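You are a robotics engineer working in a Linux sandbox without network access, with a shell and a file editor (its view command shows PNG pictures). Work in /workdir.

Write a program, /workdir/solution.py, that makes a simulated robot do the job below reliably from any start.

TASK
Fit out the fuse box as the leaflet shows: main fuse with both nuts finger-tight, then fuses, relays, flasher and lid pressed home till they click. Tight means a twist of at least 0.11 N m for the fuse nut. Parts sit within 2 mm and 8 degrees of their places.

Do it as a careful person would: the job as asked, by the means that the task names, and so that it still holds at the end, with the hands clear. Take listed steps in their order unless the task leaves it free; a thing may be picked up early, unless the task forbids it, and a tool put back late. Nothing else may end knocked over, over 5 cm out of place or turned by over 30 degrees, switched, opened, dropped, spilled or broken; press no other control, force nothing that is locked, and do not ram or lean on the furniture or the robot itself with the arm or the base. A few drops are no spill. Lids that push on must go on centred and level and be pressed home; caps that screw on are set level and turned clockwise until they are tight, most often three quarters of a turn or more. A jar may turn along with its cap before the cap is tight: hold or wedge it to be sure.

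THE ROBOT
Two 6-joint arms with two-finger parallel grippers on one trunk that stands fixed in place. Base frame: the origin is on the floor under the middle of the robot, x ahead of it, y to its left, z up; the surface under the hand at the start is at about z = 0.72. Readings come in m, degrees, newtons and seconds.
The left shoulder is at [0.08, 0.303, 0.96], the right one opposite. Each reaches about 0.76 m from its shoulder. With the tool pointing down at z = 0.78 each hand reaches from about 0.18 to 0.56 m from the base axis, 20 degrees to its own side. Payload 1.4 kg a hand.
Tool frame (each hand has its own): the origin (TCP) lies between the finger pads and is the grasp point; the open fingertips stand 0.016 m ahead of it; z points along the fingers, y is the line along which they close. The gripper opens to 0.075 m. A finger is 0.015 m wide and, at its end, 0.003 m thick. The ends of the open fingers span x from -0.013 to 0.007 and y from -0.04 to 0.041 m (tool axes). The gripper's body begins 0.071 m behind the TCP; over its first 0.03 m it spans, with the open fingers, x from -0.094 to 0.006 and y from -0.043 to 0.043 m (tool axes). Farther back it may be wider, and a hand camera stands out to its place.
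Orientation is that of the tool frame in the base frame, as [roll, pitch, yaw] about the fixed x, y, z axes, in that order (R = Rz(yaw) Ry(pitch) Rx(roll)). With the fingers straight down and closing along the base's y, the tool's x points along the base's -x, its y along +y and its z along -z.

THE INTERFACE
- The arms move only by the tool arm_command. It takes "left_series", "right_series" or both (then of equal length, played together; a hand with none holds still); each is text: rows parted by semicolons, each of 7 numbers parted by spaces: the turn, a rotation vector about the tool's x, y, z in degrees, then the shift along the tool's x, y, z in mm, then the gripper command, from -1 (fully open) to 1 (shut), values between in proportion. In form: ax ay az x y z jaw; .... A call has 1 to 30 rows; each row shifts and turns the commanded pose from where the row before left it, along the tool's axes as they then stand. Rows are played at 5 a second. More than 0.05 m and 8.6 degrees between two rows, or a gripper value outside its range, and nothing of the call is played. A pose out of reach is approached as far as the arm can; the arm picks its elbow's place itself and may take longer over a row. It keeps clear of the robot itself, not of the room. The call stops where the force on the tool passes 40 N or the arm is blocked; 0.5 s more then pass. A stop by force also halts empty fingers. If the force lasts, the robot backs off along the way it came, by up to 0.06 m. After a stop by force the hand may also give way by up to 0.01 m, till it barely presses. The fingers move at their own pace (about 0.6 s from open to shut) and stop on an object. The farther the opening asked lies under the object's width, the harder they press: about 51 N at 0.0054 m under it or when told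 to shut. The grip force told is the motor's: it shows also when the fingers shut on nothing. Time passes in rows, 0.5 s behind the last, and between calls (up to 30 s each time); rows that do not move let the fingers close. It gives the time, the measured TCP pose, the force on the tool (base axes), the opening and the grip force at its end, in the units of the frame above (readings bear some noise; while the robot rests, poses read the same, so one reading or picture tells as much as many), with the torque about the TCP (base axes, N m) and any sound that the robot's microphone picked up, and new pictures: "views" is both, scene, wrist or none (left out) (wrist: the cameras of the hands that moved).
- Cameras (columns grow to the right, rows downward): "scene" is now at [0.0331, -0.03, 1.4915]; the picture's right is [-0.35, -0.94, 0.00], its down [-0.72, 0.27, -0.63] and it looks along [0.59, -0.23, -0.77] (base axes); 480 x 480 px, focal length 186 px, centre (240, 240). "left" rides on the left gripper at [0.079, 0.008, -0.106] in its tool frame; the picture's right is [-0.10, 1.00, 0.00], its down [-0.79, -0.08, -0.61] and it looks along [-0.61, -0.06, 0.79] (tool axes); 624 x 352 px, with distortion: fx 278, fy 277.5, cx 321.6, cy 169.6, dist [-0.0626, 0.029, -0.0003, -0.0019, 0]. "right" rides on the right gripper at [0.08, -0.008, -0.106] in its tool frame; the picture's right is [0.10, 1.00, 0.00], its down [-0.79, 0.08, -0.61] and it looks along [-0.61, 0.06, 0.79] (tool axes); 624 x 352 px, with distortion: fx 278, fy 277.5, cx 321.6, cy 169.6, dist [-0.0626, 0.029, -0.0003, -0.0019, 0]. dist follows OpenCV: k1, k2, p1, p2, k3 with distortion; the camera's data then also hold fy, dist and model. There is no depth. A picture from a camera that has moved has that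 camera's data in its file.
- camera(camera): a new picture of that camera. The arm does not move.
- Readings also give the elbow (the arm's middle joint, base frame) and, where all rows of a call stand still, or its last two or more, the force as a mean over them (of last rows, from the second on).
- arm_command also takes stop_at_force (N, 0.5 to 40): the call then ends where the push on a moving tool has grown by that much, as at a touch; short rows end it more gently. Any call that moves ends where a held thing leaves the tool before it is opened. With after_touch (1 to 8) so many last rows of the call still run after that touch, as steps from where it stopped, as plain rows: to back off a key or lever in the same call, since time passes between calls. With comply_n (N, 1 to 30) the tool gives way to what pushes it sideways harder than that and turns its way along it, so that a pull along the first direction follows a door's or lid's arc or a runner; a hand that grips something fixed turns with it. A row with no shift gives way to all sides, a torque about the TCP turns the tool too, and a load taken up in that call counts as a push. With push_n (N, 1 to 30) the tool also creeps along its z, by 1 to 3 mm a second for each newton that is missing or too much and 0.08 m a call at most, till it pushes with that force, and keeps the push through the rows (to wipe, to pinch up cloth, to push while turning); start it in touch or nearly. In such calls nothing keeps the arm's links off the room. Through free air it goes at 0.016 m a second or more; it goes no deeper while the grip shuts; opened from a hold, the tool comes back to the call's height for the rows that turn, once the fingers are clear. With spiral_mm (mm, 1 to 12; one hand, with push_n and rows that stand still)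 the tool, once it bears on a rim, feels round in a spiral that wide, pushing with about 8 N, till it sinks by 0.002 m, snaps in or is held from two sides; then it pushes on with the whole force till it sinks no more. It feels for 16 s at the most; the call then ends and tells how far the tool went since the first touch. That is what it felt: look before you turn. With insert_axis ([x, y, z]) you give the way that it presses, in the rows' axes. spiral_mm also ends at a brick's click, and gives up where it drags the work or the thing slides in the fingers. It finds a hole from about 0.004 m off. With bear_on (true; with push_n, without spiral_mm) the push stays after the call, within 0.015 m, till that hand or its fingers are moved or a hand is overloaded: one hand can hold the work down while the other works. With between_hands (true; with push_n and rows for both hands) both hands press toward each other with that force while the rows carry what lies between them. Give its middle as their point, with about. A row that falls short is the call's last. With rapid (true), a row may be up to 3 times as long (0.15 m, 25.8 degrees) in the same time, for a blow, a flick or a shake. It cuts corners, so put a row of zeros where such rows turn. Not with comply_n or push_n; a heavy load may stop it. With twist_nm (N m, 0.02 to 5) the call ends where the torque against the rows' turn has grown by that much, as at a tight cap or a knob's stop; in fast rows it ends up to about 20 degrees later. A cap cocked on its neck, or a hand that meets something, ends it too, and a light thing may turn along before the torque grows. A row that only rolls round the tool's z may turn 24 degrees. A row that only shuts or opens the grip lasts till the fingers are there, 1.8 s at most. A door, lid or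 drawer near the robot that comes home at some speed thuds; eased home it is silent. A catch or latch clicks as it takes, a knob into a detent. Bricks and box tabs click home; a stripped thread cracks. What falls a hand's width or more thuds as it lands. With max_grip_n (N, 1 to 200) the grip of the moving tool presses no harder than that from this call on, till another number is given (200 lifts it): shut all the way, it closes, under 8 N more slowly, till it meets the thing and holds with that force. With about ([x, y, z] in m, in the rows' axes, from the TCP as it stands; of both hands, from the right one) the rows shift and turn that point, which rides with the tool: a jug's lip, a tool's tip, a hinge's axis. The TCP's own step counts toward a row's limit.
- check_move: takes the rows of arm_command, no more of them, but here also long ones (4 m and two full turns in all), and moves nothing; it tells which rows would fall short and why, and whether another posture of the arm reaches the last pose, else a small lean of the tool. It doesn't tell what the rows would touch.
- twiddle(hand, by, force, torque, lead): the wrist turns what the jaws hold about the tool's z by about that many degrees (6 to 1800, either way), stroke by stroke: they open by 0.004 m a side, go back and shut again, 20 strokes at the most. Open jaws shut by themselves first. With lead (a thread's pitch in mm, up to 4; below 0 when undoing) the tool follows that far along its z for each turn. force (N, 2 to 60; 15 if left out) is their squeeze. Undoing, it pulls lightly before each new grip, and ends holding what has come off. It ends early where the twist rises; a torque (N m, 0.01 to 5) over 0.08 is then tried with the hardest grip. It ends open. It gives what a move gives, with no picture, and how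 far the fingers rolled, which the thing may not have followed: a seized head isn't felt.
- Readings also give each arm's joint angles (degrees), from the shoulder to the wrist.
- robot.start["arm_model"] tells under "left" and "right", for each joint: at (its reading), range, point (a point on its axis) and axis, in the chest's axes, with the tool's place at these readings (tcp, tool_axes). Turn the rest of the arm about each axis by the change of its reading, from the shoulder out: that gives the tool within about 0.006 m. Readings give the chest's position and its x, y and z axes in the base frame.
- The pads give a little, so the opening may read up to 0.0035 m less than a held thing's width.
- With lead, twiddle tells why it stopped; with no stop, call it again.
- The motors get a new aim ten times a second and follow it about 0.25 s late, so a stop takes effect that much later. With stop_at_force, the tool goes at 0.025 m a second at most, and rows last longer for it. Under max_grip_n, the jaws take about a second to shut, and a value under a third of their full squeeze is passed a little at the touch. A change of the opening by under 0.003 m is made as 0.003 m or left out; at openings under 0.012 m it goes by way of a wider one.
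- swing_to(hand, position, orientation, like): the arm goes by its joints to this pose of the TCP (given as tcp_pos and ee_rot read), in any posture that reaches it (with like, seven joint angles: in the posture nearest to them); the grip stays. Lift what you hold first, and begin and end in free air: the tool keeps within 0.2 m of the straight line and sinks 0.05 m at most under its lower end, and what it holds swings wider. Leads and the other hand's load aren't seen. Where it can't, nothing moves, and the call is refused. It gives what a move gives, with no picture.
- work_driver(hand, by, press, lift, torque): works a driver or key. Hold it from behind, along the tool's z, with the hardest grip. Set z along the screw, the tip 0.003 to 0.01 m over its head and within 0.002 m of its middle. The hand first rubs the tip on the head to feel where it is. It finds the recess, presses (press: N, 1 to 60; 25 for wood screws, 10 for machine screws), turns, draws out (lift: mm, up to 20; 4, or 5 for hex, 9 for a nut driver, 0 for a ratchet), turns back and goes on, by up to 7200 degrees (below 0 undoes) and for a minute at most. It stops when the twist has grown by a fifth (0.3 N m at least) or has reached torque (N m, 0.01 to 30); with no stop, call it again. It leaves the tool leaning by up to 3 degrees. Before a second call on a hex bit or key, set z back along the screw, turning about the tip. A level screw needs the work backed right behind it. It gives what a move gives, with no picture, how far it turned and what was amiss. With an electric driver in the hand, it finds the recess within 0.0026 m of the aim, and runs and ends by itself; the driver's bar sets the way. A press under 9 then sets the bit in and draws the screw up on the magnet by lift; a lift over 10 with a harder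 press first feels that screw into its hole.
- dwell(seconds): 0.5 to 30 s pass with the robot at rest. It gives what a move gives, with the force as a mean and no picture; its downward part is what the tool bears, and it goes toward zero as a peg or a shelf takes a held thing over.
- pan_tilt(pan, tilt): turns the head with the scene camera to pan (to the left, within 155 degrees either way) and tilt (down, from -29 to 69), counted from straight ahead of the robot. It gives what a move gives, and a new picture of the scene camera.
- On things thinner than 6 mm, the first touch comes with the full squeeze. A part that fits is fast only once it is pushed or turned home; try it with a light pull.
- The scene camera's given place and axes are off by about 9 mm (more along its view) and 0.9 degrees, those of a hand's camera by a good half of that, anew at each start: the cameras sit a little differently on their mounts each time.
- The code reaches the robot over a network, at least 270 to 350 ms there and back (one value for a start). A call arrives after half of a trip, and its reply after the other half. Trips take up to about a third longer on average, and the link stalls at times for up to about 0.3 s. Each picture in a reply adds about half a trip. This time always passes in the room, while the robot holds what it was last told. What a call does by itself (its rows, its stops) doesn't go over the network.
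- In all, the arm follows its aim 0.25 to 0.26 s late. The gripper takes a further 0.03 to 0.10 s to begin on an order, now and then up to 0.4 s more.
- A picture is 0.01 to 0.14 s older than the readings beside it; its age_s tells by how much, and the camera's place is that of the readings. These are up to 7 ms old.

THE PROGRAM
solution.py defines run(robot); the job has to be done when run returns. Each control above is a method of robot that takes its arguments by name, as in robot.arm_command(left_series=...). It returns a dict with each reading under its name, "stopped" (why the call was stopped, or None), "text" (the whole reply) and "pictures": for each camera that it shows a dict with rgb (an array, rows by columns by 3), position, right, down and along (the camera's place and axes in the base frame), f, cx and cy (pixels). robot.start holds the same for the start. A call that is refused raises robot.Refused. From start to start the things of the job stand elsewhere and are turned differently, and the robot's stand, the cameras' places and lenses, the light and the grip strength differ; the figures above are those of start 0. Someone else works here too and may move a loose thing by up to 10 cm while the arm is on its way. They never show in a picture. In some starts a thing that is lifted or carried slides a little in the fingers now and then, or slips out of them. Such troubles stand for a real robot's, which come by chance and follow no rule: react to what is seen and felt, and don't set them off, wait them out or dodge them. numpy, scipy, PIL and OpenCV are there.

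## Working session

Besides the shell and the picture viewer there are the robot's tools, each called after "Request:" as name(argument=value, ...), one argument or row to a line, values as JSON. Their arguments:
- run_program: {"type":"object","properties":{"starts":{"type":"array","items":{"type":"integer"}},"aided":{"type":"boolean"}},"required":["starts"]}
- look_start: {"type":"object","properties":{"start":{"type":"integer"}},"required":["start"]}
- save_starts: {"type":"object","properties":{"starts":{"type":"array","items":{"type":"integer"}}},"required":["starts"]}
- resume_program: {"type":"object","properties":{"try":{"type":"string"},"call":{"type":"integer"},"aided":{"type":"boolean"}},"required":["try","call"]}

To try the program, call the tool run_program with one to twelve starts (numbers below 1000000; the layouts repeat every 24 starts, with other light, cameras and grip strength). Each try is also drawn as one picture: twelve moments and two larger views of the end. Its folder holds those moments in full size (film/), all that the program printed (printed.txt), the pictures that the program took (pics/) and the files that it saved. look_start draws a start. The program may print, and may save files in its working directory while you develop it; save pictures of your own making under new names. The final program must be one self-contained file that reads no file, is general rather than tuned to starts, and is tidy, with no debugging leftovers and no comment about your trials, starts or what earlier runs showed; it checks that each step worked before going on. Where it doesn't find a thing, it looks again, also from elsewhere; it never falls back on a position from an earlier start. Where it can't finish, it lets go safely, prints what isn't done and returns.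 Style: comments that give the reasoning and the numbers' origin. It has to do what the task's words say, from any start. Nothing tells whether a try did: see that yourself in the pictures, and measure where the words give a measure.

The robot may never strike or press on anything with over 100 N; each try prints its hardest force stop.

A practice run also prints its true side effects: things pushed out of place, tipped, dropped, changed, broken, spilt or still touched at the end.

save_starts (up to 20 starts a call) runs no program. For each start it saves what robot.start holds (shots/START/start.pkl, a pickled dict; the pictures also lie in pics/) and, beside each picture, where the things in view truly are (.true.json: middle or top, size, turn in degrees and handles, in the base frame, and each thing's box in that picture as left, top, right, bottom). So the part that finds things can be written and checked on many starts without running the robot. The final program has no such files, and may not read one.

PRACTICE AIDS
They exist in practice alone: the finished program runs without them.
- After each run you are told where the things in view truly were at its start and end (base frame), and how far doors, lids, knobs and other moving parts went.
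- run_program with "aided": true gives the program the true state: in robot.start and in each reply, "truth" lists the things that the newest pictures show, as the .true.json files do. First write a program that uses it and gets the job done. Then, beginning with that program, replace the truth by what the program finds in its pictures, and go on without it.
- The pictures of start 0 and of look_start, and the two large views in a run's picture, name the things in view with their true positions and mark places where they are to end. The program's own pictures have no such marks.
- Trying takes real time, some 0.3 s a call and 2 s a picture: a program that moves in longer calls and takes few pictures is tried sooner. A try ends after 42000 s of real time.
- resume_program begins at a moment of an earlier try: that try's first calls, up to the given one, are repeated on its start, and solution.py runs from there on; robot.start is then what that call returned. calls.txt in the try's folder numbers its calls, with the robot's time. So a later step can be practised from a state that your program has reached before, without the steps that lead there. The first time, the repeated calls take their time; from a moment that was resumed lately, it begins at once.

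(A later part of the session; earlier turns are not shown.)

```bash
cd /workdir; cat src/s3_box.py src/s3k_kinds.py src/s4_cal.py src/s4v_vision.py
```

```text
# ---------------------------------------------------------------- the fuse box
# Box frame: origin in the middle of the top, x to the back (the blade fuses are in front), y to the
# left.  All figures were measured on a mosaic of hand-camera pictures of the top.

BOX_HALF = np.array([67.5, 95.0]) * MM
BOX_HEIGHT = 28 * MM
# The white print: centre of brightness x, y, middle x, y, size x, y and amount of white (mm, mm2).
MARKS = np.array(
    [(23.97, 70.16, 23.5, 70.1, 10.8, 22.0, 105), (24.43, 23.09, 23.5, 23.1, 10.8, 21.2, 95),
     (24.17, -23.89, 23.5, -23.9, 10.8, 22.0, 107), (23.71, -70.47, 23.7, -69.7, 5.0, 27.3, 63),
     (-12.36, 74.46, -12.3, 74.3, 6.4, 14.2, 38), (-12.40, 36.23, -12.3, 36.3, 6.4, 14.4, 38),
     (-16.34, -42.46, -16.3, -42.8, 5.8, 36.3, 106)]
    + [(x, y, -60.3, 70 - 20 * k, 6.6, 4.8 if white < 20 else 9.2, white) for k, (x, y, white) in enumerate(
        [(-60.48, 69.84, 27), (-60.44, 49.80, 27), (-60.36, 29.97, 29), (-60.43, 9.79, 27),
         (-60.29, -10.05, 30), (-60.37, -30.19, 29), (-60.21, -49.81, 17), (-60.32, -69.87, 30)])])
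MARK_POINTS = np.c_[MARKS[:, :2] * MM, np.zeros(len(MARKS))]
STUDS = np.array([(0.5, -18.0, 0.0), (0.5, -68.0, 0.0)]) * MM
STUD_TOP = 19 * MM


def sketch_box(xs, ys):
    """The box's top as a grey picture over a grid of the box frame."""
    P = grid(xs, ys)[..., :2]
    image = np.where((np.abs(P) < BOX_HALF).all(-1), 0.0, 0.35)
    for _, _, x, y, dx, dy, white in MARKS:
        image[(np.abs(P / MM - (x, y)) < (dx / 2, dy / 2)).all(-1)] = white / (dx * dy)
    return image.astype(np.float32)


def best_matches(image, draw, yaws, count=1, valid=None):
    """Correlates `image` with the templates draw(yaw); returns (score, yaw, row, column) peaks."""
    scores = []
    for yaw in yaws:
        template = draw(yaw)
        pad = [(n // 2, n // 2) for n in template.shape[:2]] + [(0, 0)] * (image.ndim - 2)
        scores.append(cv2.matchTemplate(np.pad(image, pad), template, cv2.TM_CCORR) / np.linalg.norm(template))
    scores, peaks = np.array(scores), []
    for _ in range(count):
        k, row, column = np.unravel_index(scores.argmax(), scores.shape)
        peaks.append((scores[k, row, column], yaws[k], row, column))
        scores[:, max(0, row - 20):row + 20, max(0, column - 20):column + 20] = -np.inf
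    return peaks


def box_candidates(view, bench):
    """Likely box poses in a head picture: a dark slab with the brown parts block on its right."""
    cell = 4 * MM
    xs, ys = np.arange(0.2, 0.9, cell), np.arange(-0.7, 0.7, cell)
    uv = view.project(grid(xs, ys, bench + 0.02))
    logs = np.log(view.sample(uv).astype(np.float32) + 8)
    planes = np.dstack([logs.mean(2), 2 * (logs[..., 0] - logs[..., 2])])
    planes -= np.median(planes[40:110, 90:260], axis=(0, 1))
    planes = np.clip(planes, -0.8, 0.8) * view.sample(uv, view.free)[..., None]

    def draw(yaw):
        P = np.abs(apply(turn(z=-yaw), grid(*[np.arange(-90, 91) * cell] * 2))[..., None, :2] - [(0, 0), (0, -0.257)])
        box, block = ((P[..., k, :] < half).all(-1) for k, half in enumerate((BOX_HALF, (0.084, 0.104))))
        around = (P[..., 0, :] < BOX_HALF + 0.04).all(-1) & ~box
        return (box[..., None] * [-1, -0.7] + around[..., None] * [0.6, 0.4] + block[..., None] * [0, 0.6]).astype(np.float32)

    peaks = best_matches(planes.astype(np.float32), draw, np.arange(-60, 61, 4) * DEG, 3)
    return [shift(xs[row], ys[column], bench + BOX_HEIGHT) @ turn(z=yaw) for _, yaw, row, column in peaks]


def whiteness(view):
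    if not hasattr(view, "white"):
        view.white = view.rgb.min(2).astype(np.float32)
    return view.white


def search_marks(view, box):
    """The box's pose as this view has it, searched up to 70 mm and 14 degrees around `box`."""
    cell = 1.5 * MM
    xs, ys = np.arange(-100, 101) * cell, np.arange(-120, 121) * cell
    best = None
    for rise in (-0.015, 0.0, 0.015):
        uv = view.project(apply(box, grid(xs, ys, rise)))
        grey, free = view.sample(uv, whiteness(view)), view.sample(uv, view.free)
        ground = cv2.morphologyEx(cv2.GaussianBlur(grey, (0, 0), 0.7), cv2.MORPH_OPEN, np.ones((11, 11)))
        dark = ground < np.percentile(grey[60:140, 70:170], 30) * 1.5 + 5
        marks = cv2.GaussianBlur(np.clip((grey - ground) / (ground + 30), 0, 1.5) * dark * free, (0, 0), 1.5)
        top = cv2.GaussianBlur(sketch_box(xs[50:-50], ys[50:-50]) * (np.abs(grid(xs[50:-50], ys[50:-50])[..., :2]) < BOX_HALF).all(-1),
                               (0, 0), 1.5)
        top -= cv2.GaussianBlur(top, (0, 0), 6)
        middle = (top.shape[1] // 2, top.shape[0] // 2)
        peak = best_matches(marks, lambda yaw: cv2.warpAffine(top, cv2.getRotationMatrix2D(middle, yaw / DEG, 1), top.shape[::-1]),
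                            np.arange(-14, 15, 2) * DEG)[0]
        if best is None or peak[0] > best[0]:
            best = peak[0], box @ shift(xs[peak[2]], ys[peak[3]], rise) @ turn(z=peak[1])
    return best[1]


def measure_marks(view, box, free, margin):
    """Centres of brightness of the marks that lie in plain sight: their numbers and pixels.

    Blur does not move such a centre.  A mark that is partly covered shows too little or too much
    white, compared with the others, and is left out.
    """
    found = []
    for k, (_, _, x, y, dx, dy, white) in enumerate(MARKS):
        xs, ys = (c + np.arange(-n, n + 1) * 0.4 for c, n in ((x, int((dx / 2 + margin) / 0.4)), (y, int((dy / 2 + margin) / 0.4))))
        P = grid(xs * MM, ys * MM)
        uv = view.project(apply(box, P))
        if view.sample(uv, free).min() < 1:
            continue
        grey = view.sample(uv, whiteness(view))
        ground = np.percentile(np.r_[grey[0], grey[-1], grey[:, 0], grey[:, -1]], 40)
        weight = np.clip(grey - ground - 0.08 * (grey.max() - ground), 0, None)
        if grey.max() > 1.25 * ground + 8:
            centre = (P * weight[..., None]).sum((0, 1)) / weight.sum()
            found.append((k, weight.sum() / white, *view.project(apply(box, centre))))
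    found = np.array(found).reshape(-1, 4)
    if len(found):
        found = found[np.abs(np.log(found[:, 1] / np.median(found[:, 1]))) < 0.45]
    return found[:, 0].astype(int), found[:, 2:]


def sight_box(view, box, covers=(), loose=False):
    """The box's pose as this view has it, starting from `box`; None if too few marks fit.

    `covers` are convex bodies in the box frame that may hide marks.  With `loose` the start is
    taken to be rough in all six degrees of freedom; otherwise height and tilt are trusted more.
    """
    prior = np.array([20, 20, 20, 100, 100, 100] if loose else [4, 4, 1.0, 5, 5, 15]) * MM
    d = np.zeros(6)
    for margin in (4.0, 3.5, 3.0, 2.8, 2.8) if loose else (3.3, 2.8, 2.8):
        seen, mask = nudge(box, d), view.free
        view.free = mask.copy()
        studs = [stud + cuboid((-4 * MM, -4 * MM, 0), (4 * MM, 4 * MM, STUD_TOP)) for stud in STUDS]
        for solid in studs + list(covers):
            view.hide(apply(seen, solid), 0)
        free, view.free = view.free, mask
        marks, uv = measure_marks(view, seen, free, margin)
        if len(marks) < 4:
            return None
        fit = least_squares(lambda x: np.r_[(view.project(apply(nudge(box, x * prior), MARK_POINTS[marks])) - uv).ravel() / 0.3, x],
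                            d / prior, loss="soft_l1", max_nfev=15)
        d = fit.x * prior
    good = np.linalg.norm(fit.fun[:-6].reshape(-1, 2), axis=1) < 2.5
    view.marks = marks[good], uv[good]
    if good.sum() < max(4, 0.6 * len(marks)) or (loose and good.sum() < 7):
        return None
    return nudge(box, d)


# ---------------------------------------------------------------- the parts
# A part's frame has its origin in the middle of its body; when it is fitted, its axes are the box's.

class Kind:
    """A sort of part.  `ups` are the directions that can point up when it lies on the bench."""

    def __init__(self, name, size, ups, *solids):
        self.name, self.half, self.ups, self.shape = name, np.array(size) * MM / 2, np.array(ups, float), Shape(*solids)
        self.colour = solids[0].colour

    def resting(self, up, x, y, yaw, level):
        """Poses on a level surface; `yaw` is the heading of the head, or else of the part's x."""
        ahead = np.eye(3)[0 if up[2] else 2]
        R = Rotation.from_rotvec(np.multiply.outer(yaw, UP)).as_matrix() @ np.array([ahead, np.cross(up, ahead), up])
        return poses(np.stack(np.broadcast_arrays(x, y, level - (self.shape.corners @ up).min()), -1), R)


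def centred(size, colour, at=(0, 0, 0)):
    return brick(np.array(at) - np.array(size) / 2, np.array(at) + np.array(size) / 2, colour)


X, Y, Z = np.eye(3)


def blade(colour):
    size = (19.1, 5.1, 12.3)
    return Kind("blade", size, [Y, X, -Z], centred(size, colour),
                *[centred((5.2, 0.7, 6.5), "neutral", (x, 0, -9.4)) for x in (-4.65, 4.65)])


def cartridge(colour):
    size = (12, 14, 22)
    return Kind("cartridge", size, [X, Y, Z], centred(size, colour))


def relay(colour):
    size = (28, 28, 25)
    return Kind("relay", size, [Y, -Z, Z], centred(size, colour), centred((0.8, 6.3, 11), "warm", (8.4, 0, -18)),
                *[centred((6.3, 0.8, 11), "warm", (x, y, -18)) for x, y in ((0, 8.4), (0, -8.4), (-8.0, 0))])


FLASHER = Kind("flasher", (28, 28, 26), [Y, -Z], prism(14, -13, 13, "neutral"),
               *[centred((6.3, 0.8, 11), "warm", (0, y, -18.5)) for y in (-5, 5)])
NUT = Kind("nut", (15, 13, 10), [Z, Y], prism(7.5, -5, 5, "neutral", 6))
MAIN_FUSE = Kind("main", (18, 26, 12), [Z, -Z, X], centred((18, 26, 12), "neutral"),
                 *[centred((16, 21, 1.5), "warm", (0, y, -5.25)) for y in (-23.5, 23.5)])
KINDS = {**{colour + " blade": blade(colour) for colour in ("red", "blue", "yellow", "green", "warm")},
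         **{colour + " cartridge": cartridge(colour) for colour in ("pink", "green")},
         **{colour + " relay": relay(colour) for colour in ("neutral", "blue")},
         "flasher": FLASHER, "nut": NUT, "main": MAIN_FUSE}


class Part:
    """One part of the job.  `seat` is its pose in the box frame when it is fitted."""

    def __init__(self, name, kind, x=0.0, y=0.0, z=0.0):
        self.name, self.kind, self.seat = name, KINDS[kind], shift(x * MM, y * MM, z * MM)
        self.T = None           # where it was last seen
        self.fitted = False

    def blocks(self):
        """The part as obstacles: its body and each pin."""
        return [solid(self.T, body.corners.min(0) / MM, body.corners.max(0) / MM) for body in self.kind.shape.solids]


def parts_list():
    """The parts in the order of the leaflet."""
    blades = [("10 A", "red"), ("15 A", "blue"), ("20 A", "yellow"), ("10 A", "red"),
              ("30 A", "green"), ("15 A", "blue"), ("5 A", "warm"), ("20 A", "yellow")]
    return [Part("main fuse", "main", 0.5, -43, 8), Part("left nut", "nut", 0.5, -18, 8.5), Part("right nut", "nut", 0.5, -68, 8.5),
            Part("30 A cartridge", "pink cartridge", 0.6, 74, 2), Part("40 A cartridge", "green cartridge", 0.6, 36, 2),
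            Part("horn relay", "neutral relay", 43.5, 70.1, 12.5), Part("fan relay", "blue relay", 43.5, 23.1, 12.5),
            Part("pump relay", "neutral relay", 43.5, -23.9, 12.5), Part("flasher", "flasher", 43.5, -70, 13),
            *[Part("%s fuse of slot %d" % (rating, k + 1), colour + " blade", -43.4, 70 - 20 * k, 6.15)
              for k, (rating, colour) in enumerate(blades)]]


# ---------------------------------------------------------------- calibration
# The readings are some degrees and millimetres off, anew at each start.  Pictures of the box from a
# dozen postures give each joint's error, the camera's place on the gripper and the box's pose.

# Spread of the unknowns: those of `Hand.set_errors`; the box's x, y, z and yaw.
ARM_SPREAD = np.r_[np.array([0.2, 0.25, 0.25, 2.5, 1.5, 2]) * DEG, np.array([3, 3, 5]) * MM, [0.35 * DEG] * 3,
                   [1.7 * MM] * 3, [0.22 * DEG] * 2]
BOX_SPREAD = np.array([30 * MM, 30 * MM, 0.5 * MM, 6 * DEG])
PLAY = np.array([0.1, 0.04, 0.04, 0.06, 0.08, 0.08]) * DEG     # of each joint, unseen by its motor


def mark_errors(hand, view, box, q):
    view.T = hand.tool(q) @ hand.eye
    return (view.project(apply(box, MARK_POINTS[view.marks[0]])) - view.marks[1]).ravel()


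def whitener(hand, view, box):
    """Weights for a picture's mark errors: the joints' play moves all of its marks together."""
    errors = np.array([mark_errors(hand, view, box, view.q + d) for d in np.vstack([np.zeros(6), np.diag(PLAY)])])
    sway = errors[1:] - errors[0]
    return np.linalg.inv(np.linalg.cholesky(sway.T @ sway + 0.2 ** 2 * np.eye(sway.shape[1])))


def calibrate(hands, box, bench):
    """Fits the hands to their sightings of the box; returns the box."""
    hands = [hand for hand in hands if hand.sightings]
    weights = [[whitener(hand, view, box) for view in hand.sightings] for hand in hands]
    origin = shift(z=bench + BOX_HEIGHT - box[2, 3]) @ box

    def unpack(x):
        for hand, errors in zip(hands, x[4:].reshape(len(hands), -1)):
            hand.set_errors(errors * ARM_SPREAD)
        d = x[:4] * BOX_SPREAD
        return origin @ shift(*d[:3]) @ turn(z=d[3])

    def misfit(x):
        box, parts = unpack(x), [x]
        for hand, weight in zip(hands, weights):
            parts += [W @ mark_errors(hand, view, box, view.q) for view, W in zip(hand.sightings, weight)]
        return np.concatenate(parts)

    start = np.concatenate([np.zeros(4)] + [hand.errors / ARM_SPREAD for hand in hands])
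    fit = least_squares(misfit, start, loss="soft_l1", f_scale=2.5, max_nfev=8, ftol=1e-3)
    box = unpack(fit.x)
    for hand in hands: log('cal', hand.side, len(hand.sightings), hand.errors / np.repeat([DEG, MM, DEG, MM, DEG], [6, 3, 3, 3, 2]), box[:3, 3] / MM, '%.2f %.2f' % (heading(box[:, 0]) / DEG, fit.fun.std()))  #DBG
    return box


# ---------------------------------------------------------------- finding things in pictures
# Colours are told as logarithms against the bench's own colour, which cancels the light and the
# camera's cast: red over green, green over blue, brightness.

PALETTE = {"red": [(0.94, -0.02, -0.4), (0.6, -0.07, -0.1)], "pink": [(0.37, -0.32, 0.25)],
           "blue": [(-0.67, -0.62, -0.15), (-0.46, -0.63, -0.25)], "green": [(-0.77, 0.35, -0.25), (-0.5, 0.18, 0.0)],
           "yellow": [(0.08, 0.99, 0.0), (0.04, 0.62, 0.1)], "warm": [(0.12, 0.2, 0.1), (0.3, 0.25, -0.1), (0.1, 0.35, -0.2)],
           "neutral": [(-0.07, -0.17, -0.8), (-0.07, -0.17, -0.3), (-0.07, -0.16, 0.2)],
           "bench": [(0.0, 0.0, 0.1), (0.0, 0.0, -0.45)], "flange": [(-0.31, -0.27, -0.6)]}
BRIGHTNESS_WEIGHT = 0.12        # shadows change brightness eight times as much as they change hue


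def classify(view, bench_pixels):
    """For each colour, a map from -1 (surely not) to 1 (surely so); 0 where nothing is seen."""
    logs = np.log(cv2.GaussianBlur(view.rgb, (0, 0), 0.6).astype(np.float32) + 8)
    logs -= np.median(logs[bench_pixels][::7], 0)
    view.shade = logs.mean(2)
    planes = logs[..., 0] - logs[..., 1], logs[..., 1] - logs[..., 2], view.shade
    distances = np.sqrt([np.min([(planes[0] - a) ** 2 + (planes[1] - b) ** 2 + (BRIGHTNESS_WEIGHT * (planes[2] - c)) ** 2
                                 for a, b, c in samples], 0) for samples in PALETTE.values()])
    best, second = np.partition(distances, 1, axis=0)[:2]
    view.colours = {}
    for name, own in zip(list(PALETTE)[:-2], distances):
        rival = np.where(own == best, second, best)
        view.colours[name] = (np.clip(2.5 * (rival - own) / (rival + own), -1, 1) * view.free * 127).astype(np.int16)


def coverage(shape, T, views):
    """For the poses T: the shape's area in the pictures that has its colours, and that has not."""
    right, wrong = np.zeros((2, len(T)))
    low, high = shape.solids[0].corners.min(0), shape.solids[0].corners.max(0)
    for view in views:
        M = (inv(view.T) @ T).astype(np.float32)
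        towards = -np.einsum("nij,ni->nj", M[:, :3, :3], M[:, :3, 3])
        towards /= np.linalg.norm(towards, axis=1, keepdims=True)
        for colour, (points, normals) in shape.skin.items():
            area = (towards @ normals.T).clip(0)
            some = area.any(0)
            points, area = points[some], area[:, some]
            if colour != shape.solids[0].colour:        # pins may lie behind the body
                ends = (np.array([low, high], np.float32)[:, None, None] - points) / (towards[:, None] + 1e-9)
                area *= ends.min(0).max(-1).clip(0) > ends.max(0).min(-1)
            if len(points):
                match = area * view.sample(view.pixels(points @ M[:, :3, :3].transpose(0, 2, 1) + M[:, None, :3, 3]), view.colours[colour])
                right += match.clip(0).sum(1)
                wrong -= match.clip(None, 0).sum(1)
    return right / 127 / len(views), wrong / 127 / len(views)


def overlap(shape, T, views):
    """How well a pose accounts for a patch of colour, from 0 to 1 (intersection over union)."""
    size = 1 + min(0.5, 10 * MM / (shape.high - shape.low).max())
    (right, wider), (wrong, _) = coverage(shape, np.array([T, T @ np.diag([size, size, size, 1])]), views)
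    return right / (max(right, wider * size ** 2) + wrong + 1e-9)


def evolve(score, T, spread, rounds=5, count=100):
    """Random search for the pose that scores best, from the poses T, along the base's axes."""
    random = np.random.default_rng(0)
    values = score(T)
    for k in range(rounds):
        best = np.argsort(-values)[:6]
        d = random.normal(size=(count, 6)) * spread * 0.62 ** k
        parents = T[best[np.arange(count) % len(best)]]
        children = poses(parents[:, :3, 3] + d[:, :3], Rotation.from_rotvec(d[:, 3:]).as_matrix() @ parents[:, :3, :3])
        T, values = np.concatenate([T[best], children]), np.r_[values[best], score(children)]
    return T[values.argmax()], values.max()


def visible_edges(shape, T, view, covers):
    """The shape's edge points that the view shows, their directions, and weights: an outline is
    seen more surely than a crease."""
    points, directions, one, two = shape.edges
    eye = apply(inv(T), view.centre)
    front = [((eye - points) * n).sum(1) > 0 for n in (one, two)]
    weights = np.where(front[0] != front[1], 1.0, 0.4 * (front[0] & ((one * two).sum(1) < 0.7)))
    keep = np.flatnonzero(weights)
    for solid, S in [(solid, T) for solid in shape.solids] + list(covers):
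        keep = keep[~solid.hides(apply(inv(S) @ T, points[keep]), apply(inv(S), view.centre))]
    if len(keep):
        keep = keep[view.sample(view.project(apply(T, points[keep]))[None], view.free)[0] > 0]
    return points[keep], directions[keep], weights[keep]


def edge_profiles(view, T, points, directions, offsets):
    """The pictures' contrast across the edges, at the given offsets in pixels."""
    uv = view.project(apply(T, points))
    along = view.project(apply(T, points + 0.1 * MM * directions)) - uv
    along /= np.linalg.norm(along, axis=1, keepdims=True) + 1e-12
    across = along[:, ::-1] * (1, -1)
    if not hasattr(view, "tone"):
        view.tone = np.sqrt(view.rgb.astype(np.float32) + 4)
    line = uv[:, None] + across[:, None] * offsets[:, None]
    step = sum(view.sample(line + (k * along + 0.6 * side * across)[:, None], view.tone) * side for k in (-1, 0, 1) for side in (-1, 1))
    return uv, across, np.linalg.norm(step, axis=2) / 3


def fit_edges(shape, T, views, spread, axes=np.eye(3), covers=(), reach=3.0):
    """Draws a pose onto the edges in the pictures.  `spread` tells how far it may be off, along and
    about `axes`.  Returns the pose and the mean contrast along the edges."""
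    F = pose(T[:3, 3], axes)
    offsets = np.arange(-2.5 * reach, 2.5 * reach + 0.1, 0.5)

    def place(x):
        return F @ pose(x[:3] * spread[:3], rot(x[3:] * spread[3:])) @ inv(F) @ T

    x, contrast = np.zeros(6), 0.0
    for widths in (reach * np.array([1, 1, 0.7, 0.7]), np.array([1.4, 1.4, 1.0, 1.0, 1.0])):
        here, rows = place(x), []
        for view in views:
            points, directions, weights = visible_edges(shape, here, view, covers)
            if len(points):
                uv, across, profiles = edge_profiles(view, here, points, directions, offsets)
                J = [((view.project(apply(place(x + 0.01 * e), points)) - uv) * across).sum(1) * 100 for e in np.eye(6)]
                rows.append(np.c_[np.transpose(J), weights, profiles])
        if not rows:
            return T, 0.0
        J, weights, profiles = np.hsplit(np.vstack(rows), [6, 7])
        start, weights = x.copy(), weights[:, 0]
        for width in np.repeat(widths, 2):
            gap = offsets - (J @ (x - start))[:, None]
            pull = profiles ** 3 * np.exp(-0.5 * (gap / width) ** 2)
            strength = np.cbrt(pull.max(1))
            w = weights * np.minimum(strength / (np.median(strength) + 1e-9), 1) ** 2 / width ** 2
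            error = (pull * gap).sum(1) / (pull.sum(1) + 1e-12)
            x += np.linalg.solve(J.T * w @ J + np.eye(6), J.T @ (w * error) - x)
        contrast = np.average(np.minimum(strength, 1.5), weights=weights)
    return place(x), contrast
```

```bash
cd /workdir; cat src/s5_room.py src/dbg.py dev/x1.py dev/e5.py dev/e6.py; cat tools/build tools/cp
```

```text
# ---------------------------------------------------------------- moving about the bench

def solid(T, low, high):
    """An obstacle: the pose of its middle and its half size.  `low` and `high` are in mm."""
    low, high = np.array(low) * MM, np.array(high) * MM
    return T @ pose((low + high) / 2), (high - low) / 2


def clearances(T, points, radii, solids):
    """For each of the poses T, the least room between the points that ride on it and the solids."""
    room = np.full(len(T), 0.05, np.float32)
    world = points @ T[:, :3, :3].transpose(0, 2, 1).astype(np.float32) + T[:, None, :3, 3].astype(np.float32)
    low, high = world.min((0, 1)) - 0.1, world.max((0, 1)) + 0.1
    for S, half in solids:
        extent = np.abs(S[:3, :3]) @ half
        if (S[:3, 3] + extent < low).any() or (S[:3, 3] - extent > high).any():
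            continue
        outside = np.abs((world - S[:3, 3].astype(np.float32)) @ S[:3, :3].astype(np.float32)) - half.astype(np.float32)
        inside = np.minimum(np.maximum(np.maximum(outside[..., 0], outside[..., 1]), outside[..., 2]), 0)
        np.maximum(outside, 0, out=outside)
        room = np.minimum(room, (np.sqrt(np.einsum("npd,npd->np", outside, outside)) + inside - radii).min(1))
    return room


class Room:
    """What is known of the bench, and the moves that keep clear of it."""

    def __init__(self, robot):
        self.robot = robot
        self.hands = [Hand(robot, "left"), Hand(robot, "right")]
        self.bench = 0.72           # as the task gives it, until the pictures tell it better
        self.box = None
        self.parts = parts_list()
        self.surveyed = False

    def nearest_first(self, point):
        return sorted(self.hands, key=lambda hand: np.linalg.norm(hand.shoulder - point))

    def other(self, hand):
        return self.hands[hand is self.hands[0]]

    def solids(self, without=()):
        box = self.box
        solids = [solid(np.eye(4), (-100, -520, 820), (150, 520, 905)),     # the plate that carries the arms
                  solid(box, (235, -400, -30), (500, 600, 300))]            # the leaflets
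        if not self.surveyed:
            return solids + [solid(box, (-600, -900, -30), (600, 900, 35))]
        solids += [solid(box, (-71, -98.5, -28), (71, 98.5, 0)), solid(box, (-60, -118, -28), (60, 118, -24)),
                   solid(box, (-82, -364, -28), (92, -150, -12))]
        solids += [solid(box @ pose(stud), (-4, -4, 0), (4, 4, STUD_TOP / MM)) for stud in STUDS]
        held = [hand.load for hand in self.hands]
        return solids + [block for part in self.parts if part.T is not None and part not in [*without, *held] for block in part.blocks()]

    def room(self, hand, T, opening=None, without=(), floor=True):
        """Clearance of the gripper, and of what it holds, at each of the poses T."""
        points, radii = gripper_points(round(hand.opening if opening is None else opening, 3))
        if hand.load is not None and hand.load not in without:
            skin = apply(hand.grip, hand.load.kind.shape.edges[0, ::3]).astype(np.float32)
            points, radii = np.vstack([points, skin]), np.r_[radii, np.zeros(len(skin), np.float32)]
        T = np.reshape(T, (-1, 4, 4))
        room = clearances(T, points, radii, self.solids(without))
        if floor:
            room = np.minimum(room, (T[:, 2, :3] @ points.T + T[:, 2, 3:] - radii).min(1) - self.bench)
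        return room

    def first_clear(self, hand, T, cost, needed, elbow=BENT, **options):
        """The postures for the poses T that are in reach and clear of things, cheapest first."""
        q = hand.postures(T, elbow)
        fine = np.flatnonzero(~np.isnan(q[:, 0]))
        fine = fine[np.argsort(cost(q)[fine])]
        for first in range(0, len(fine), 16):
            some = fine[first:first + 16]
            yield from q[some[self.room(hand, T[some], **options) > needed]]

    def route(self, hand, goal, start=None):
        """A joint path to the posture `goal` that keeps 20 mm from everything where it can."""
        start = hand.q if start is None else start
        ends = np.array([hand.tool(start), hand.tool(goal)])
        needed = min(20 * MM, self.room(hand, ends).min()) - 2 * MM
        best = None
        for rise in (0.0, 0.03, 0.06, 0.1, 0.15):
            stops = [start]
            for T in ends:
                up = max(0.0, ends[:, 2, 3].min() + rise - T[2, 3])
                for inward in (0.0, 0.4, 1.0):       # a stretched arm can rise only by drawing in
                    q = hand.postures(pose(up * (UP - inward * unit((T[:3, 3] - hand.shoulder) * (1, 1, 0)))) @ T, STRETCHED, DEG)
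                    if up > 0 and not np.isnan(q[0]):
                        stops.append(q)
                        break
            path = [q for a, b in zip(stops, stops[1:] + [goal]) for q in hand.arc(b, a)]
            halves = [(a + b) / 2 for a, b in zip([start] + path, path)]
            room = min(self.room(hand, [hand.tool(q) for q in qs]).min() for qs in (path, halves))
            if best is None or room > best[0]:
                best = room, path
            if room > needed:
                break
        if best[0] < min(needed, 4 * MM):
            raise Trouble("no clear way for the %s arm" % hand.side)
        return best[1]

    def travel(self, hand, goal, alone=True):
        if alone:
            self.park(self.other(hand))
        hand.follow(self.route(hand, goal))

    def park(self, hand):
        """Out to the side, where the hand is in the way of neither the other one nor the head."""
        side = np.sign(hand.shoulder[1])
        goal = hand.solve(pose((0.26, side * 0.42, self.bench + 0.23), attitudes(side * 30 * DEG)))
        if np.abs(goal - hand.q).max() > 4 * DEG:
            hand.follow(hand.arc(goal) if self.box is None else self.route(hand, goal))

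    def view_poses(self, hand, target, distance, lean, roll, side=0.0, off=20 * DEG):
        """Tool poses that show `target` from `distance`, `off` away from the fingers' direction."""
        R = attitudes(heading(target - hand.shoulder), lean, roll, side)
        sight = R @ [-np.sin(off), 0, np.cos(off)]
        return poses(target - sight * distance[:, None] - R @ hand.eye[:3, 3], R), sight

    def view_posture(self, hand, target, near, needed=25 * MM):
        """A posture that shows `target` steeply from about the distance `near`, or None."""
        distance, lean, roll = combinations(near * np.array([1, 1.15, 1.3, 1.5, 1.8]), np.arange(-30, 56, 5) * DEG,
                                            np.arange(-90, 91, 30) * DEG)
        T, sight = self.view_poses(hand, target, distance, lean, roll)
        cost = np.log(distance / np.clip(-sight[:, 2], 0.05, 1) ** 1.5)
        return next(self.first_clear(hand, T, lambda q: cost + 0.15 * np.abs(q[:, 5] - hand.q[5]) + 0.05 * np.abs(roll), needed), None)

    def picture(self, hand, posture):
        self.travel(hand, posture)
        hand.play([hand.command])       # the arm creeps on for a moment
        return hand.view()

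    # -- finding the box, and calibrating the arms on it

    def scene(self, pan=0.0, tilt=55.0):
        view = View(self.robot.pan_tilt(pan=pan, tilt=tilt)["pictures"]["scene"])
        keep_view(view)  #DBG
        return view

    def sight(self, hand, view):
        """Measures the box's marks in a picture, for the calibration."""
        seen = sight_box(view, self.box, loose=True) if len(hand.sightings) > 3 else None
        if seen is None:
            seen = sight_box(view, search_marks(view, self.box), loose=True)
        if seen is not None:
            hand.sightings.append(view)
        return seen

    def find_box(self):
        for pan in (0.0, -20.0, 20.0):
            for box in box_candidates(self.scene(pan), self.bench):
                self.box = box
                hand = self.nearest_first(box[:3, 3])[0]
                posture = self.view_posture(hand, box[:3, 3], 0.28, 48 * MM)
                seen = None if posture is None else self.sight(hand, self.picture(hand, posture))
                if seen is not None:
                    self.box = calibrate([hand], box, self.bench)
                    return
                self.park(hand)
        raise Trouble("the fuse box was not found")

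    def study_box(self, hand, count=12):
        """Looks at the box from postures that differ as much as the arm allows."""
        target = self.box[:3, 3]
        distance, lean, roll, side = combinations([0.21, 0.26, 0.31], np.arange(-30, 46, 7.5) * DEG,
                                                  np.arange(-100, 101, 25) * DEG, np.arange(-30, 31, 15) * DEG)
        T, sight = self.view_poses(hand, target, distance, lean, roll, side)
        steep = sight[:, 2] < -0.6
        if not hand.sightings:
            self.sight(hand, self.picture(hand, self.view_posture(hand, target, 0.28, 48 * MM)))
            self.box = calibrate([hand], self.box, self.bench)
        options = np.array(list(self.first_clear(hand, T[steep], lambda q: q[:, 0], 45 * MM)))
        weights = np.array([1, 1, 1, 1, 1, 0.5])
        chosen = [hand.q]
        while len(chosen) < count:
            chosen.append(options[np.linalg.norm((options[:, None] - chosen) * weights, axis=2).min(1).argmax()])
        chosen = chosen[1:]
        while chosen:
            posture = chosen.pop(int(np.argmin([np.linalg.norm(q - hand.q) for q in chosen])))
            if self.sight(hand, self.picture(hand, posture)) is not None and len(hand.sightings) in (2, 4, 7):
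                calibrate([hand], self.box, self.bench)
        self.box = calibrate(self.hands, self.box, self.bench)

    def survey(self, hand):
        """Pictures of this hand's share of the bench around the box, row by row."""
        views = []
        for row, x in enumerate((-0.22, -0.11, 0.0, 0.1, 0.19)):
            for y in np.arange(0.27, -0.45, -0.17)[::(1, -1)[row % 2]]:
                target = apply(self.box, (x, y, -BOX_HEIGHT))
                posture = self.view_posture(hand, target, 0.26) if self.nearest_first(target)[0] is hand else None
                if posture is not None:
                    views.append(self.picture(hand, posture))
        return views
import pickle as _pk, os as _os, time as _time, sys as _sys  #DBG
np.set_printoptions(precision=2, suppress=True, linewidth=220)  #DBG
_D = dict(n=0, calls=0, f=None, t=None, t0=_time.time(), on=_os.path.exists('.link'), sim=0)  #DBG
def log(*a):  #DBG
    if not _D['on']: return print(*a) if _os.environ.get('V') else None  #DBG
    if _D['f'] is None: _D['f'] = open('log.txt', 'w')  #DBG
    print('[%d %d %.0f]' % (_D['calls'], _D['n'], _D['sim']), *a, file=_D['f'], flush=True)  #DBG
def trace(h, r):  #DBG
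    if not _D['on']: return  #DBG
    if _D['t'] is None: _D['t'] = open('trace.txt', 'w')  #DBG
    _D['calls'] += 1; _D['sim'] = r['time']; _D['truth'] = r.get('truth')  #DBG
    extra = [l for l in r['text'].splitlines() if not l.startswith(('left_', 'right_', 'time', 'chest', 'head')) and 'joints allow' not in l]  #DBG
    print(_D['calls'], r['time'], '%.0f/%.0f' % (_time.time() - _D['t0'], _time.process_time()), _sys._getframe(2).f_code.co_name, h.side[0], 'tip', apply(h.tool(), (0, 0, TIP)) / MM, 'q', h.q / DEG, 'F', h.force, 'M', h.moment, 'op', h.opening, h.grip_force, r['stopped'] or '', *extra, file=_D['t'], flush=True)  #DBG
def keep_view(v):  #DBG
    if not _D['on']: return  #DBG
    _D['n'] += 1; v.n = _D['n']; d = dict(v.__dict__); d['side'] = d.pop('hand').side if 'hand' in d else 'scene'  #DBG
    d['rgb'] = cv2.imencode('.png', v.rgb)[1]; d['free'] = cv2.imencode('.png', v.free)[1]; d['truth'] = _D.get('truth')  #DBG
    _os.makedirs('v', exist_ok=True); _pk.dump(d, open('v/%04d.pkl' % _D['n'], 'wb'))  #DBG
def load_view(run, n):  #DBG
    v = View.__new__(View); v.__dict__ = _pk.load(open('%s/v/%04d.pkl' % (run, n), 'rb'))  #DBG
    v.rgb = cv2.imdecode(v.rgb, -1); v.free = cv2.imdecode(v.free, -1); return v  #DBG
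def draw(v, shapes, centre=None, size=60, zoom=4, text=''):  #DBG
    c = v.project(shapes[0][1][:3, 3] if centre is None else centre)  #DBG
    im = cv2.warpAffine(v.rgb[:, :, ::-1], np.array([[zoom, 0, zoom * (size / 2 - c[0])], [0, zoom, zoom * (size / 2 - c[1])]]), (int(size * zoom),) * 2, flags=cv2.INTER_CUBIC)  #DBG
    im = np.ascontiguousarray(np.clip(im * float(np.clip(150 / (np.percentile(im, 80) + 1), 1, 2.2)), 0, 255).astype(np.uint8))  #DBG
    for k, (shape, T) in enumerate(shapes):  #DBG
        for p in (v.project(apply(T, visible_edges(shape, T, v, ())[0])) - c + size / 2) * zoom:  #DBG
            cv2.circle(im, tuple(int(x) for x in np.clip(p, -1e4, 1e4) * 8), 6, [(255, 255, 0), (255, 0, 255), (0, 255, 0)][k % 3], -1, cv2.LINE_AA, 3)  #DBG
    cv2.putText(im, text, (3, 13), 0, .42, (0, 255, 255), 1); return im  #DBG
class _P(_pk.Pickler):  #DBG
    def persistent_id(self, o):  #DBG
        if o is _D.get('robot', 0): return 'robot'  #DBG
        if isinstance(o, type) and globals().get(o.__name__) is o and o.__module__ == View.__module__: return 'c' + o.__name__  #DBG
        if isinstance(o, Kind): return 'k' + [k for k, v in KINDS.items() if v is o][0]  #DBG
        if isinstance(o, np.ndarray) and o.ndim > 1 and o.shape[:2] == (352, 624): return 'none'  #DBG
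class _U(_pk.Unpickler):  #DBG
    def persistent_load(self, p): return _D.get('robot') if p == 'robot' else None if p == 'none' else KINDS[p[1:]] if p[0] == 'k' else globals()[p[1:]]  #DBG
def checkpoint(obj, name):  #DBG
    if not _D['on']: return  #DBG
    _D['robot'] = obj.robot; _os.makedirs('cp', exist_ok=True); log('checkpoint', name)  #DBG
    _P(open('cp/%09.1f_%s.pkl' % (_D['sim'], name.replace(' ', '_')), 'wb')).dump(obj)  #DBG
def restore(robot, path=None):  #DBG
    import glob; _D['robot'] = robot  #DBG
    if path is None:  #DBG
        c = glob.glob('/workdir/runs/*_start%s/cp/*.pkl' % _os.getcwd().split('start')[-1])  #DBG
        path = min(sorted(c)[::-1], key=lambda f: round(abs(float(f.split('/')[-1].split('_')[0]) - robot.start['time']), 1))  #DBG
    log('restore', path, robot and robot.start['time']); obj = _U(open(path, 'rb')).load()  #DBG
    for h in obj.hands if robot else (): q = h.q; h.read(robot.start); log('drift', (h.q - q) / DEG)  #DBG
    return obj  #DBG


# experiment helpers
def from017(robot, s):
    run = '/workdir/runs/017_start%d/' % s
    now = robot.start; robot.start = _pk.load(open(run + 'start.pkl', 'rb'))
    r = Room(robot); robot.start = now
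    r.box, cal = _pk.load(open(run + 'cal2.pkl', 'rb')); r.surveyed = True
    for h in r.hands:
        h.set_errors(cal[h.side]); h.sightings = [None] * 12
        if 'left_tcp_pos' in now and hasattr(robot, 'arm_command'): h.read(now); h.rebase()
    import json, glob
    T = []
    for f in glob.glob('/workdir/shots/%d/pics/*.true.json' % s): T += [t for t in json.load(open(f))['things'] if not any(u['centre'] == t['centre'] for u in T)]
    names = {'main fuse': 'main', 'fuse nut': 'nut', 'ten amp fuse': '10 A f', 'fifteen amp fuse': '15 A f', 'twenty amp fuse': '20 A f', 'thirty amp fuse': '30 A f', 'five amp fuse': '5 A f', 'cartridge fuse': 'cartridge', 'flasher unit': 'flasher'}
    for t in T:
        key = names.get(t['name'], t['name'])
        ps = [p for p in r.parts if p.T is None and (key in p.name if key[0] != '5' else p.name.startswith(key))]
        if not ps: continue
        p = ps[0]; k = p.kind
        yaw = t['yaw'] * DEG + {'relay': np.pi, 'main': np.pi / 2, 'cartridge': np.pi / 2}.get(k.name, 0)
        p.T = k.resting(k.ups[0], *t['centre'][:2], yaw, .72) @ pose(-(k.shape.low + k.shape.high) / 2 * [0, 0, 1 - k.ups[0][2]])
    return r

def prep(r, v):
    uv = np.stack(np.meshgrid(np.arange(0, 624, 4.), np.arange(0, 352, 4.)), -1); P = apply(inv(r.box), v.on_level(uv, .72))
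    ok = (np.abs(P[..., 0] + .03) < .23) & (np.abs(P[..., 1] + .1) < .42) & ~((np.abs(P[..., 0]) < .1) & (np.abs(P[..., 1] + .12) < .26))
    classify(v, (cv2.resize(ok.astype(np.uint8), (624, 352)) * v.free) > 0); return v

_S = []
def shot(v, shapes, text='', centre=None, size=110, zoom=2.4):
    _S.append(draw(v, shapes, centre, size, zoom, '%d%s %s' % (v.n, v.hand.side[0], text)))
    t = _S + [np.zeros_like(_S[0])] * (-len(_S) % 7)
    cv2.imwrite('shots.png', np.vstack([np.hstack(t[i:i + 7]) for i in range(0, len(t), 7)]))
U6 = np.repeat([MM, DEG], 3)

def locate(r, p, vs, wide=False):
    k = p.kind
    for v in vs: prep(r, v)
    x, y, yaw = combinations([-.003, .003], [-.003, .003], np.arange(0, 360, 15) * DEG if wide else heading(p.T[:3, 0 if k.ups[0][2] else 2]) + np.array([-5, 5]) * DEG)
    T, sc = evolve(lambda T: np.subtract(*coverage(k.shape, T, vs)), k.resting(k.ups[0], p.T[0, 3] + x, p.T[1, 3] + y, yaw, .72), np.array([2, 2, 0, 0, 0, 8]) * U6)
    T, con = fit_edges(k.shape, T, vs, np.array([2, 2, .5, .5, .5, 8]) * U6)
    log('locate', p.name, (T - p.T)[:3, 3] / MM, '%.1f' % (between(p.T, T)[3:] @ k.ups[0] / DEG), '%.2f %.2f' % (overlap(k.shape, T, vs), con)); p.T = T
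    shot(vs[-1], [(k.shape, T)], 'loc')

def still(h):
    h.play([h.command]); return h.view()

def shut(h):
    h.jaw = 1.0; h.play([h.command] * 3); log('shut', h.side, h.opening, h.grip_force)

def side_grip(p, out):
    "tool pose for the helper"
    k = p.kind; head = unit(p.T[:3, 2] * [1, 1, 0]); R = np.array([head, np.cross(-UP, head), -UP]).T
    low = {'blade': -0.3, 'cartridge': 1.5}.get(k.name, 8) * MM
    tip = p.T[:3, 3] + head * (k.half[2] - out - 6 * MM); tip[2] = .72 + low
    return pose(tip + UP * TIP, R)

def pick(r, h, p, grip, width, wide=False):
    h.set_opening(width + 16 * MM)
    r.travel(h, h.solve(shift(z=.035) @ grip(), BENT))
    locate(r, p, [still(h)], wide)
    h.go(shift(z=.008) @ grip()); log('settle', h.settle(shift(z=.008) @ grip()) / MM)
    locate(r, p, [still(h)])
    log('settle', h.settle(grip(), scale=(1, 1, .7)) / MM, between(grip(), h.tool()) / U6)
    shut(h); h.load, h.grip = p, inv(h.tool()) @ p.T
    h.go(shift(z=.05) @ h.tool())
    in_hand(r, h, [still(h)], np.array([1.5, .3, .6, 1, 2, 2]))

def in_hand(r, h, vs, spread):
    T = h.tool(); p = h.load; old = h.grip.copy()
    h.grip[1, 3] = 0
    P, con = fit_edges(p.kind.shape, T @ h.grip, vs, spread * U6, T[:3, :3], [(Solid(c / MM, ''), g.tool()) for g in r.hands for c in finger_solids(g.opening)], 4)
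    h.grip = inv(T) @ P; log('in hand', p.name, h.grip[:3, 3] / MM, 'change', (h.grip - old)[:3, 3] / MM, rotvec(h.grip[:3, :3] @ old[:3, :3].T) / DEG, '%.2f' % con)
    for v in vs: shot(v, [(p.kind.shape, P), (Shape(*[Solid(c / MM, '') for c in finger_solids(h.opening)[::2]]), T)], 'hand')

def top_grip(p, lean, deep):
    "tool pose in the part frame"
    R = attitudes(0., lean); corner = np.array([6 if lean > 0 else -7, 0, 16]) * MM
    return pose(np.array([0, 0, p.kind.half[2] - deep]) - R @ corner + [-(6.5 * MM * np.cos(lean) - .5 * deep * np.sin(2 * lean)) * np.sign(lean + 1e-9), 0, 0], R)

@functools.lru_cache(None)
def _cloud():
    rng = np.random.default_rng(1); n = 30000
    return poses(rng.uniform([.27, -.12, .8], [.42, .12, .9], (n, 3)), Rotation.random(n, random_state=1).as_matrix())

def meeting(r, a, A, b, B):
    "A, B tool poses in part frame"
    H = _cloud(); qa, qb = a.postures(H @ A), b.postures(H @ B @ shift(z=-.02))
    room = lambda h, q: np.minimum(np.minimum(q - h.limits[:, 0], h.limits[:, 1] - q).min(1), q[:, 2] - BENT + 10 * DEG)
    m = np.minimum(room(a, qa), room(b, qb)); ok = np.flatnonzero(m > 0)
    for i in ok[np.argsort(-m[ok])][:60]:
        if min(r.room(a, H[i] @ A)[0], r.room(b, H[i] @ B)[0], r.room(b, H[i] @ B @ shift(z=-.06))[0]) > .025: return m[i], H[i]
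    return 0, None

def handover(r, a, b, G, width):
    p = a.load; flips = [G] if p.kind.name == 'relay' else [G, turn(z=np.pi) @ G]
    m, H, G = max([(*meeting(r, a, inv(a.grip), b, F), F) for F in flips], key=lambda x: x[0])
    log('meeting', m / DEG, H[:3, 3], (H @ inv(a.grip))[:3, 2], (H @ G)[:3, 2], (H @ G)[:3, 0])
    r.travel(a, a.solve(H @ inv(a.grip))); b.set_opening(width + 10 * MM)
    P = a.tool() @ a.grip
    r.travel(b, b.solve(P @ G @ shift(z=-.06)), False); b.go(P @ G @ shift(z=-.02)); b.settle(P @ G @ shift(z=-.02), within=1 * MM)
    covers = lambda: [(Solid(c / MM, ''), g.tool()) for g in r.hands for c in finger_solids(g.opening)]
    fing = lambda h: Shape(*[Solid(c / MM, '') for c in finger_solids(h.opening)[::2]])
    vb, va = still(b), still(a)
    Q, con = fit_edges(p.kind.shape, P, [vb], np.array([2, 2, 2, 1, 1, 1]) * U6, covers=covers(), reach=4)
    F, con2 = fit_edges(fing(b), b.tool(), [va], np.array([2, 2, 2, .3, .3, .3]) * U6, covers=covers()[:4] if a is r.hands[0] else covers()[4:], reach=4)
    log('seen by taker', (Q - P)[:3, 3] @ b.tool()[:3, :3] / MM, '%.2f' % con, 'fingers by giver', (b.tool() - F)[:3, 3] @ b.tool()[:3, :3] / MM, '%.2f' % con2)
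    shot(vb, [(p.kind.shape, Q), (fing(a), a.tool())], 'pre'); shot(va, [(p.kind.shape, P), (fing(b), F)], 'pre')
    b.go(Q @ G @ shift(z=-.003)); log('settle', b.settle(Q @ G) / MM, between(Q @ G, b.tool()) / U6)
    shot(still(a), [(p.kind.shape, P), (fing(b), b.tool())], 'at')
    shut(b); a.set_opening(a.opening + 14 * MM); b.play([b.command])
    b.load, a.load = p, None; b.grip = inv(b.tool()) @ Q
    if abs(b.grip[1, 1]) > .5 and p.kind.name != 'relay' and b.grip[1, 1] < 0: b.grip = b.grip @ turn(z=np.pi)
    a.go(a.tool() @ shift(z=-.025)); a.set_opening(.06)
    vb, va = still(b), a.view()
    in_hand(r, b, [vb], np.array([1, .3, 1, 1, 2, 1])); in_hand(r, b, [vb, va], np.array([2, .3, 2, 1, 4, 1]))
    a.go(a.tool() @ shift(z=-.04))

def stage(r, h, other, xy=(0.29, 0.03)):
    p = h.load; k = p.kind
    for dyaw in (0, 20, 40, 60, -20, -40, -60):
        yaw = heading(other.shoulder[:2] - xy) + dyaw * DEG
        P = k.resting(k.ups[0], *xy, yaw, .72)
        if (h.tool() @ h.grip)[:3, :3] @ k.ups[0] @ UP < 0: P = P @ turn(z=np.pi)
        T = P @ inv(h.grip)
        if not np.isnan(h.postures(T)[0]): break
    r.travel(h, h.solve(shift(z=.03) @ T)); h.go(shift(z=.005) @ T); log('settle', h.settle(T, within=1 * MM) / MM)
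    h.set_opening(h.opening + 10 * MM); h.load = None; p.T = P
    h.go(shift(z=.04) @ h.tool())

def gap(a, A, b, B, oa=None, ob=None):
    (pa, ra), (pb, rb) = gripper_points(round(oa or a.opening, 3)), gripper_points(round(ob or b.opening, 3))
    pa, pb = apply(A, pa), apply(B, pb)
    return min((cKDTree(pb[rb == x]).query(pa)[0] - ra).min() - x for x in np.unique(rb))

def observe(r, o, h, Th, target, want):
    distance, lean, roll, side = combinations([.15, .18, .22, .26, .3], np.arange(0, 56, 8) * DEG, np.arange(-90, 91, 30) * DEG, np.arange(-30, 31, 15) * DEG)
    T, sight = r.view_poses(o, target, distance, lean, roll, side, 18 * DEG)
    for q in r.first_clear(o, T, lambda q: np.log(distance) - 2 * np.abs(sight @ want), 15 * MM):
        if gap(o, o.tool(q), h, Th) > .02: return r.travel(o, q, False)

def local_box(r, h):
    v = still(h); T = h.tool()
    covers = [apply(inv(r.box), b) for p in r.parts if p.fitted for b in [apply(p.T, p.kind.shape.corners)]]
    if h.load is not None: covers.append(apply(inv(r.box) @ T @ h.grip, h.load.kind.shape.corners))
    B = sight_box(v, r.box, covers)
    log('box', None if B is None else (between(r.box, B) / U6, len(v.marks[0])))
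    return v, (r.box if B is None else B)

def at(r, h, B):
    p = h.load; P = inv(B @ p.seat) @ h.tool() @ h.grip
    return np.r_[apply(P, (0, 0, p.kind.shape.low[2])) - (0, 0, p.kind.shape.low[2]), rotvec(P[:3, :3])] / U6

def shove(h, axis, force, rows=10, **o):
    rep = h.send(['0 0 0 0 0 0 %.2f' % h.jaw] * rows, push_n=force, insert_axis=(axis @ h.reading[:3, :3]).tolist(), **o)
    log('   ', rep['stopped'], [l for l in rep['text'].splitlines() if not l.startswith(('left_', 'right_', 'time', 'chest', 'head'))], 'F', h.force); h.adrift = True

def run(robot):
    r = from017(robot, 3); L, Rr = r.hands
    p = r.parts[-4]
    checkpoint(r, 'begin')
    pick(r, Rr, p, lambda: side_grip(p, .007), .019)
    stage(r, Rr, L)
    pick(r, L, p, lambda: side_grip(p, .007), .019)
    checkpoint(r, 'picked')
    handover(r, L, Rr, top_grip(p, 10 * DEG, .007), .005)
    checkpoint(r, 'handed')

def run(robot):
    r = restore(robot); L, h = r.hands; p = h.load
    pin = -p.kind.shape.low[2] - p.seat[2, 3]; point = apply(h.grip, (0, 0, p.kind.shape.low[2]))
    goal = lambda B, up, dx=0, dy=0: B @ shift(dx * MM, dy * MM, pin + up * MM) @ p.seat @ inv(h.grip)
    r.travel(h, h.solve(goal(r.box, 25)))
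    observe(r, L, h, goal(r.box, 10), apply(r.box @ p.seat, (0, 0, 0)), r.box[:3, 1])
    v, B = local_box(r, h)
    checkpoint(r, 'above')
    for dx, dy in ((0, 3), (0, -2), (3, 0), (-2, 0), (0, 1), (0, 0)):
        h.go(goal(B, 3, dx, dy)); h.settle(goal(B, 2, dx, dy), point, .3 * MM)
        v, B = local_box(r, h); log('TRY', dx, dy, at(r, h, B)); shot(v, [(p.kind.shape, h.tool() @ h.grip), (p.kind.shape, B @ p.seat)], size=70, zoom=3.77)
        h.go(goal(B, -3, dx, dy), 1.5 * MM, learn=False); log('  plain', at(r, h, B), h.force)
        v, B = local_box(r, h); log('  plain', at(r, h, B), h.force); shot(v, [(p.kind.shape, h.tool() @ h.grip)], size=70, zoom=3.77)
        shot(L.view(), [(p.kind.shape, h.tool() @ h.grip)], size=70, zoom=3.77)
        if (dx, dy) != (0, 0): h.go(goal(B, 5, dx, dy), learn=False)
    shove(h, -UP, 20, 15); log('  pushed', at(r, h, B)); shot(L.view(), [(p.kind.shape, h.tool() @ h.grip)], size=70, zoom=3.77)
    h.rebase(); h.set_opening(.013); h.load = None; h.go(shift(z=.03) @ h.tool())
    for v in (still(h), L.view()): shot(v, [(p.kind.shape, B @ p.seat)], size=70, zoom=3.77)
#!/bin/bash
# tools/build [extra.py ...]  -> solution.py (debug);  tools/build final -> stripped
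cd /workdir; export LC_ALL=C
if [ "$1" = final ]; then cat $(ls src/s[0-9]*.py | sort) | grep -v '#DBG$' > solution.py
else cat $(ls src/s[0-9]*.py | sort) src/dbg.py > dev/sol.py; cat dev/sol.py "$@" > solution.py; fi
#!/usr/bin/env python3
# cp RUN [pattern] : checkpoints with their call numbers
import sys,glob,os
r=sys.argv[1];run=sorted(glob.glob('/workdir/runs/'+r+('' if 'start' in r else '_*')))[-1]
calls=[(int(l.split()[0]),float(l.split()[1])) for l in open(run+'/calls.txt') if l.split()[0].isdigit()]
for f in sorted(glob.glob(run+'/cp/*'+(sys.argv[2] if len(sys.argv)>2 else '')+'*')):
    t=float(os.path.basename(f).split('_')[0]);print(os.path.basename(run),min(calls,key=lambda c:abs(c[1]-t))[0],os.path.basename(f)[:-4])
```

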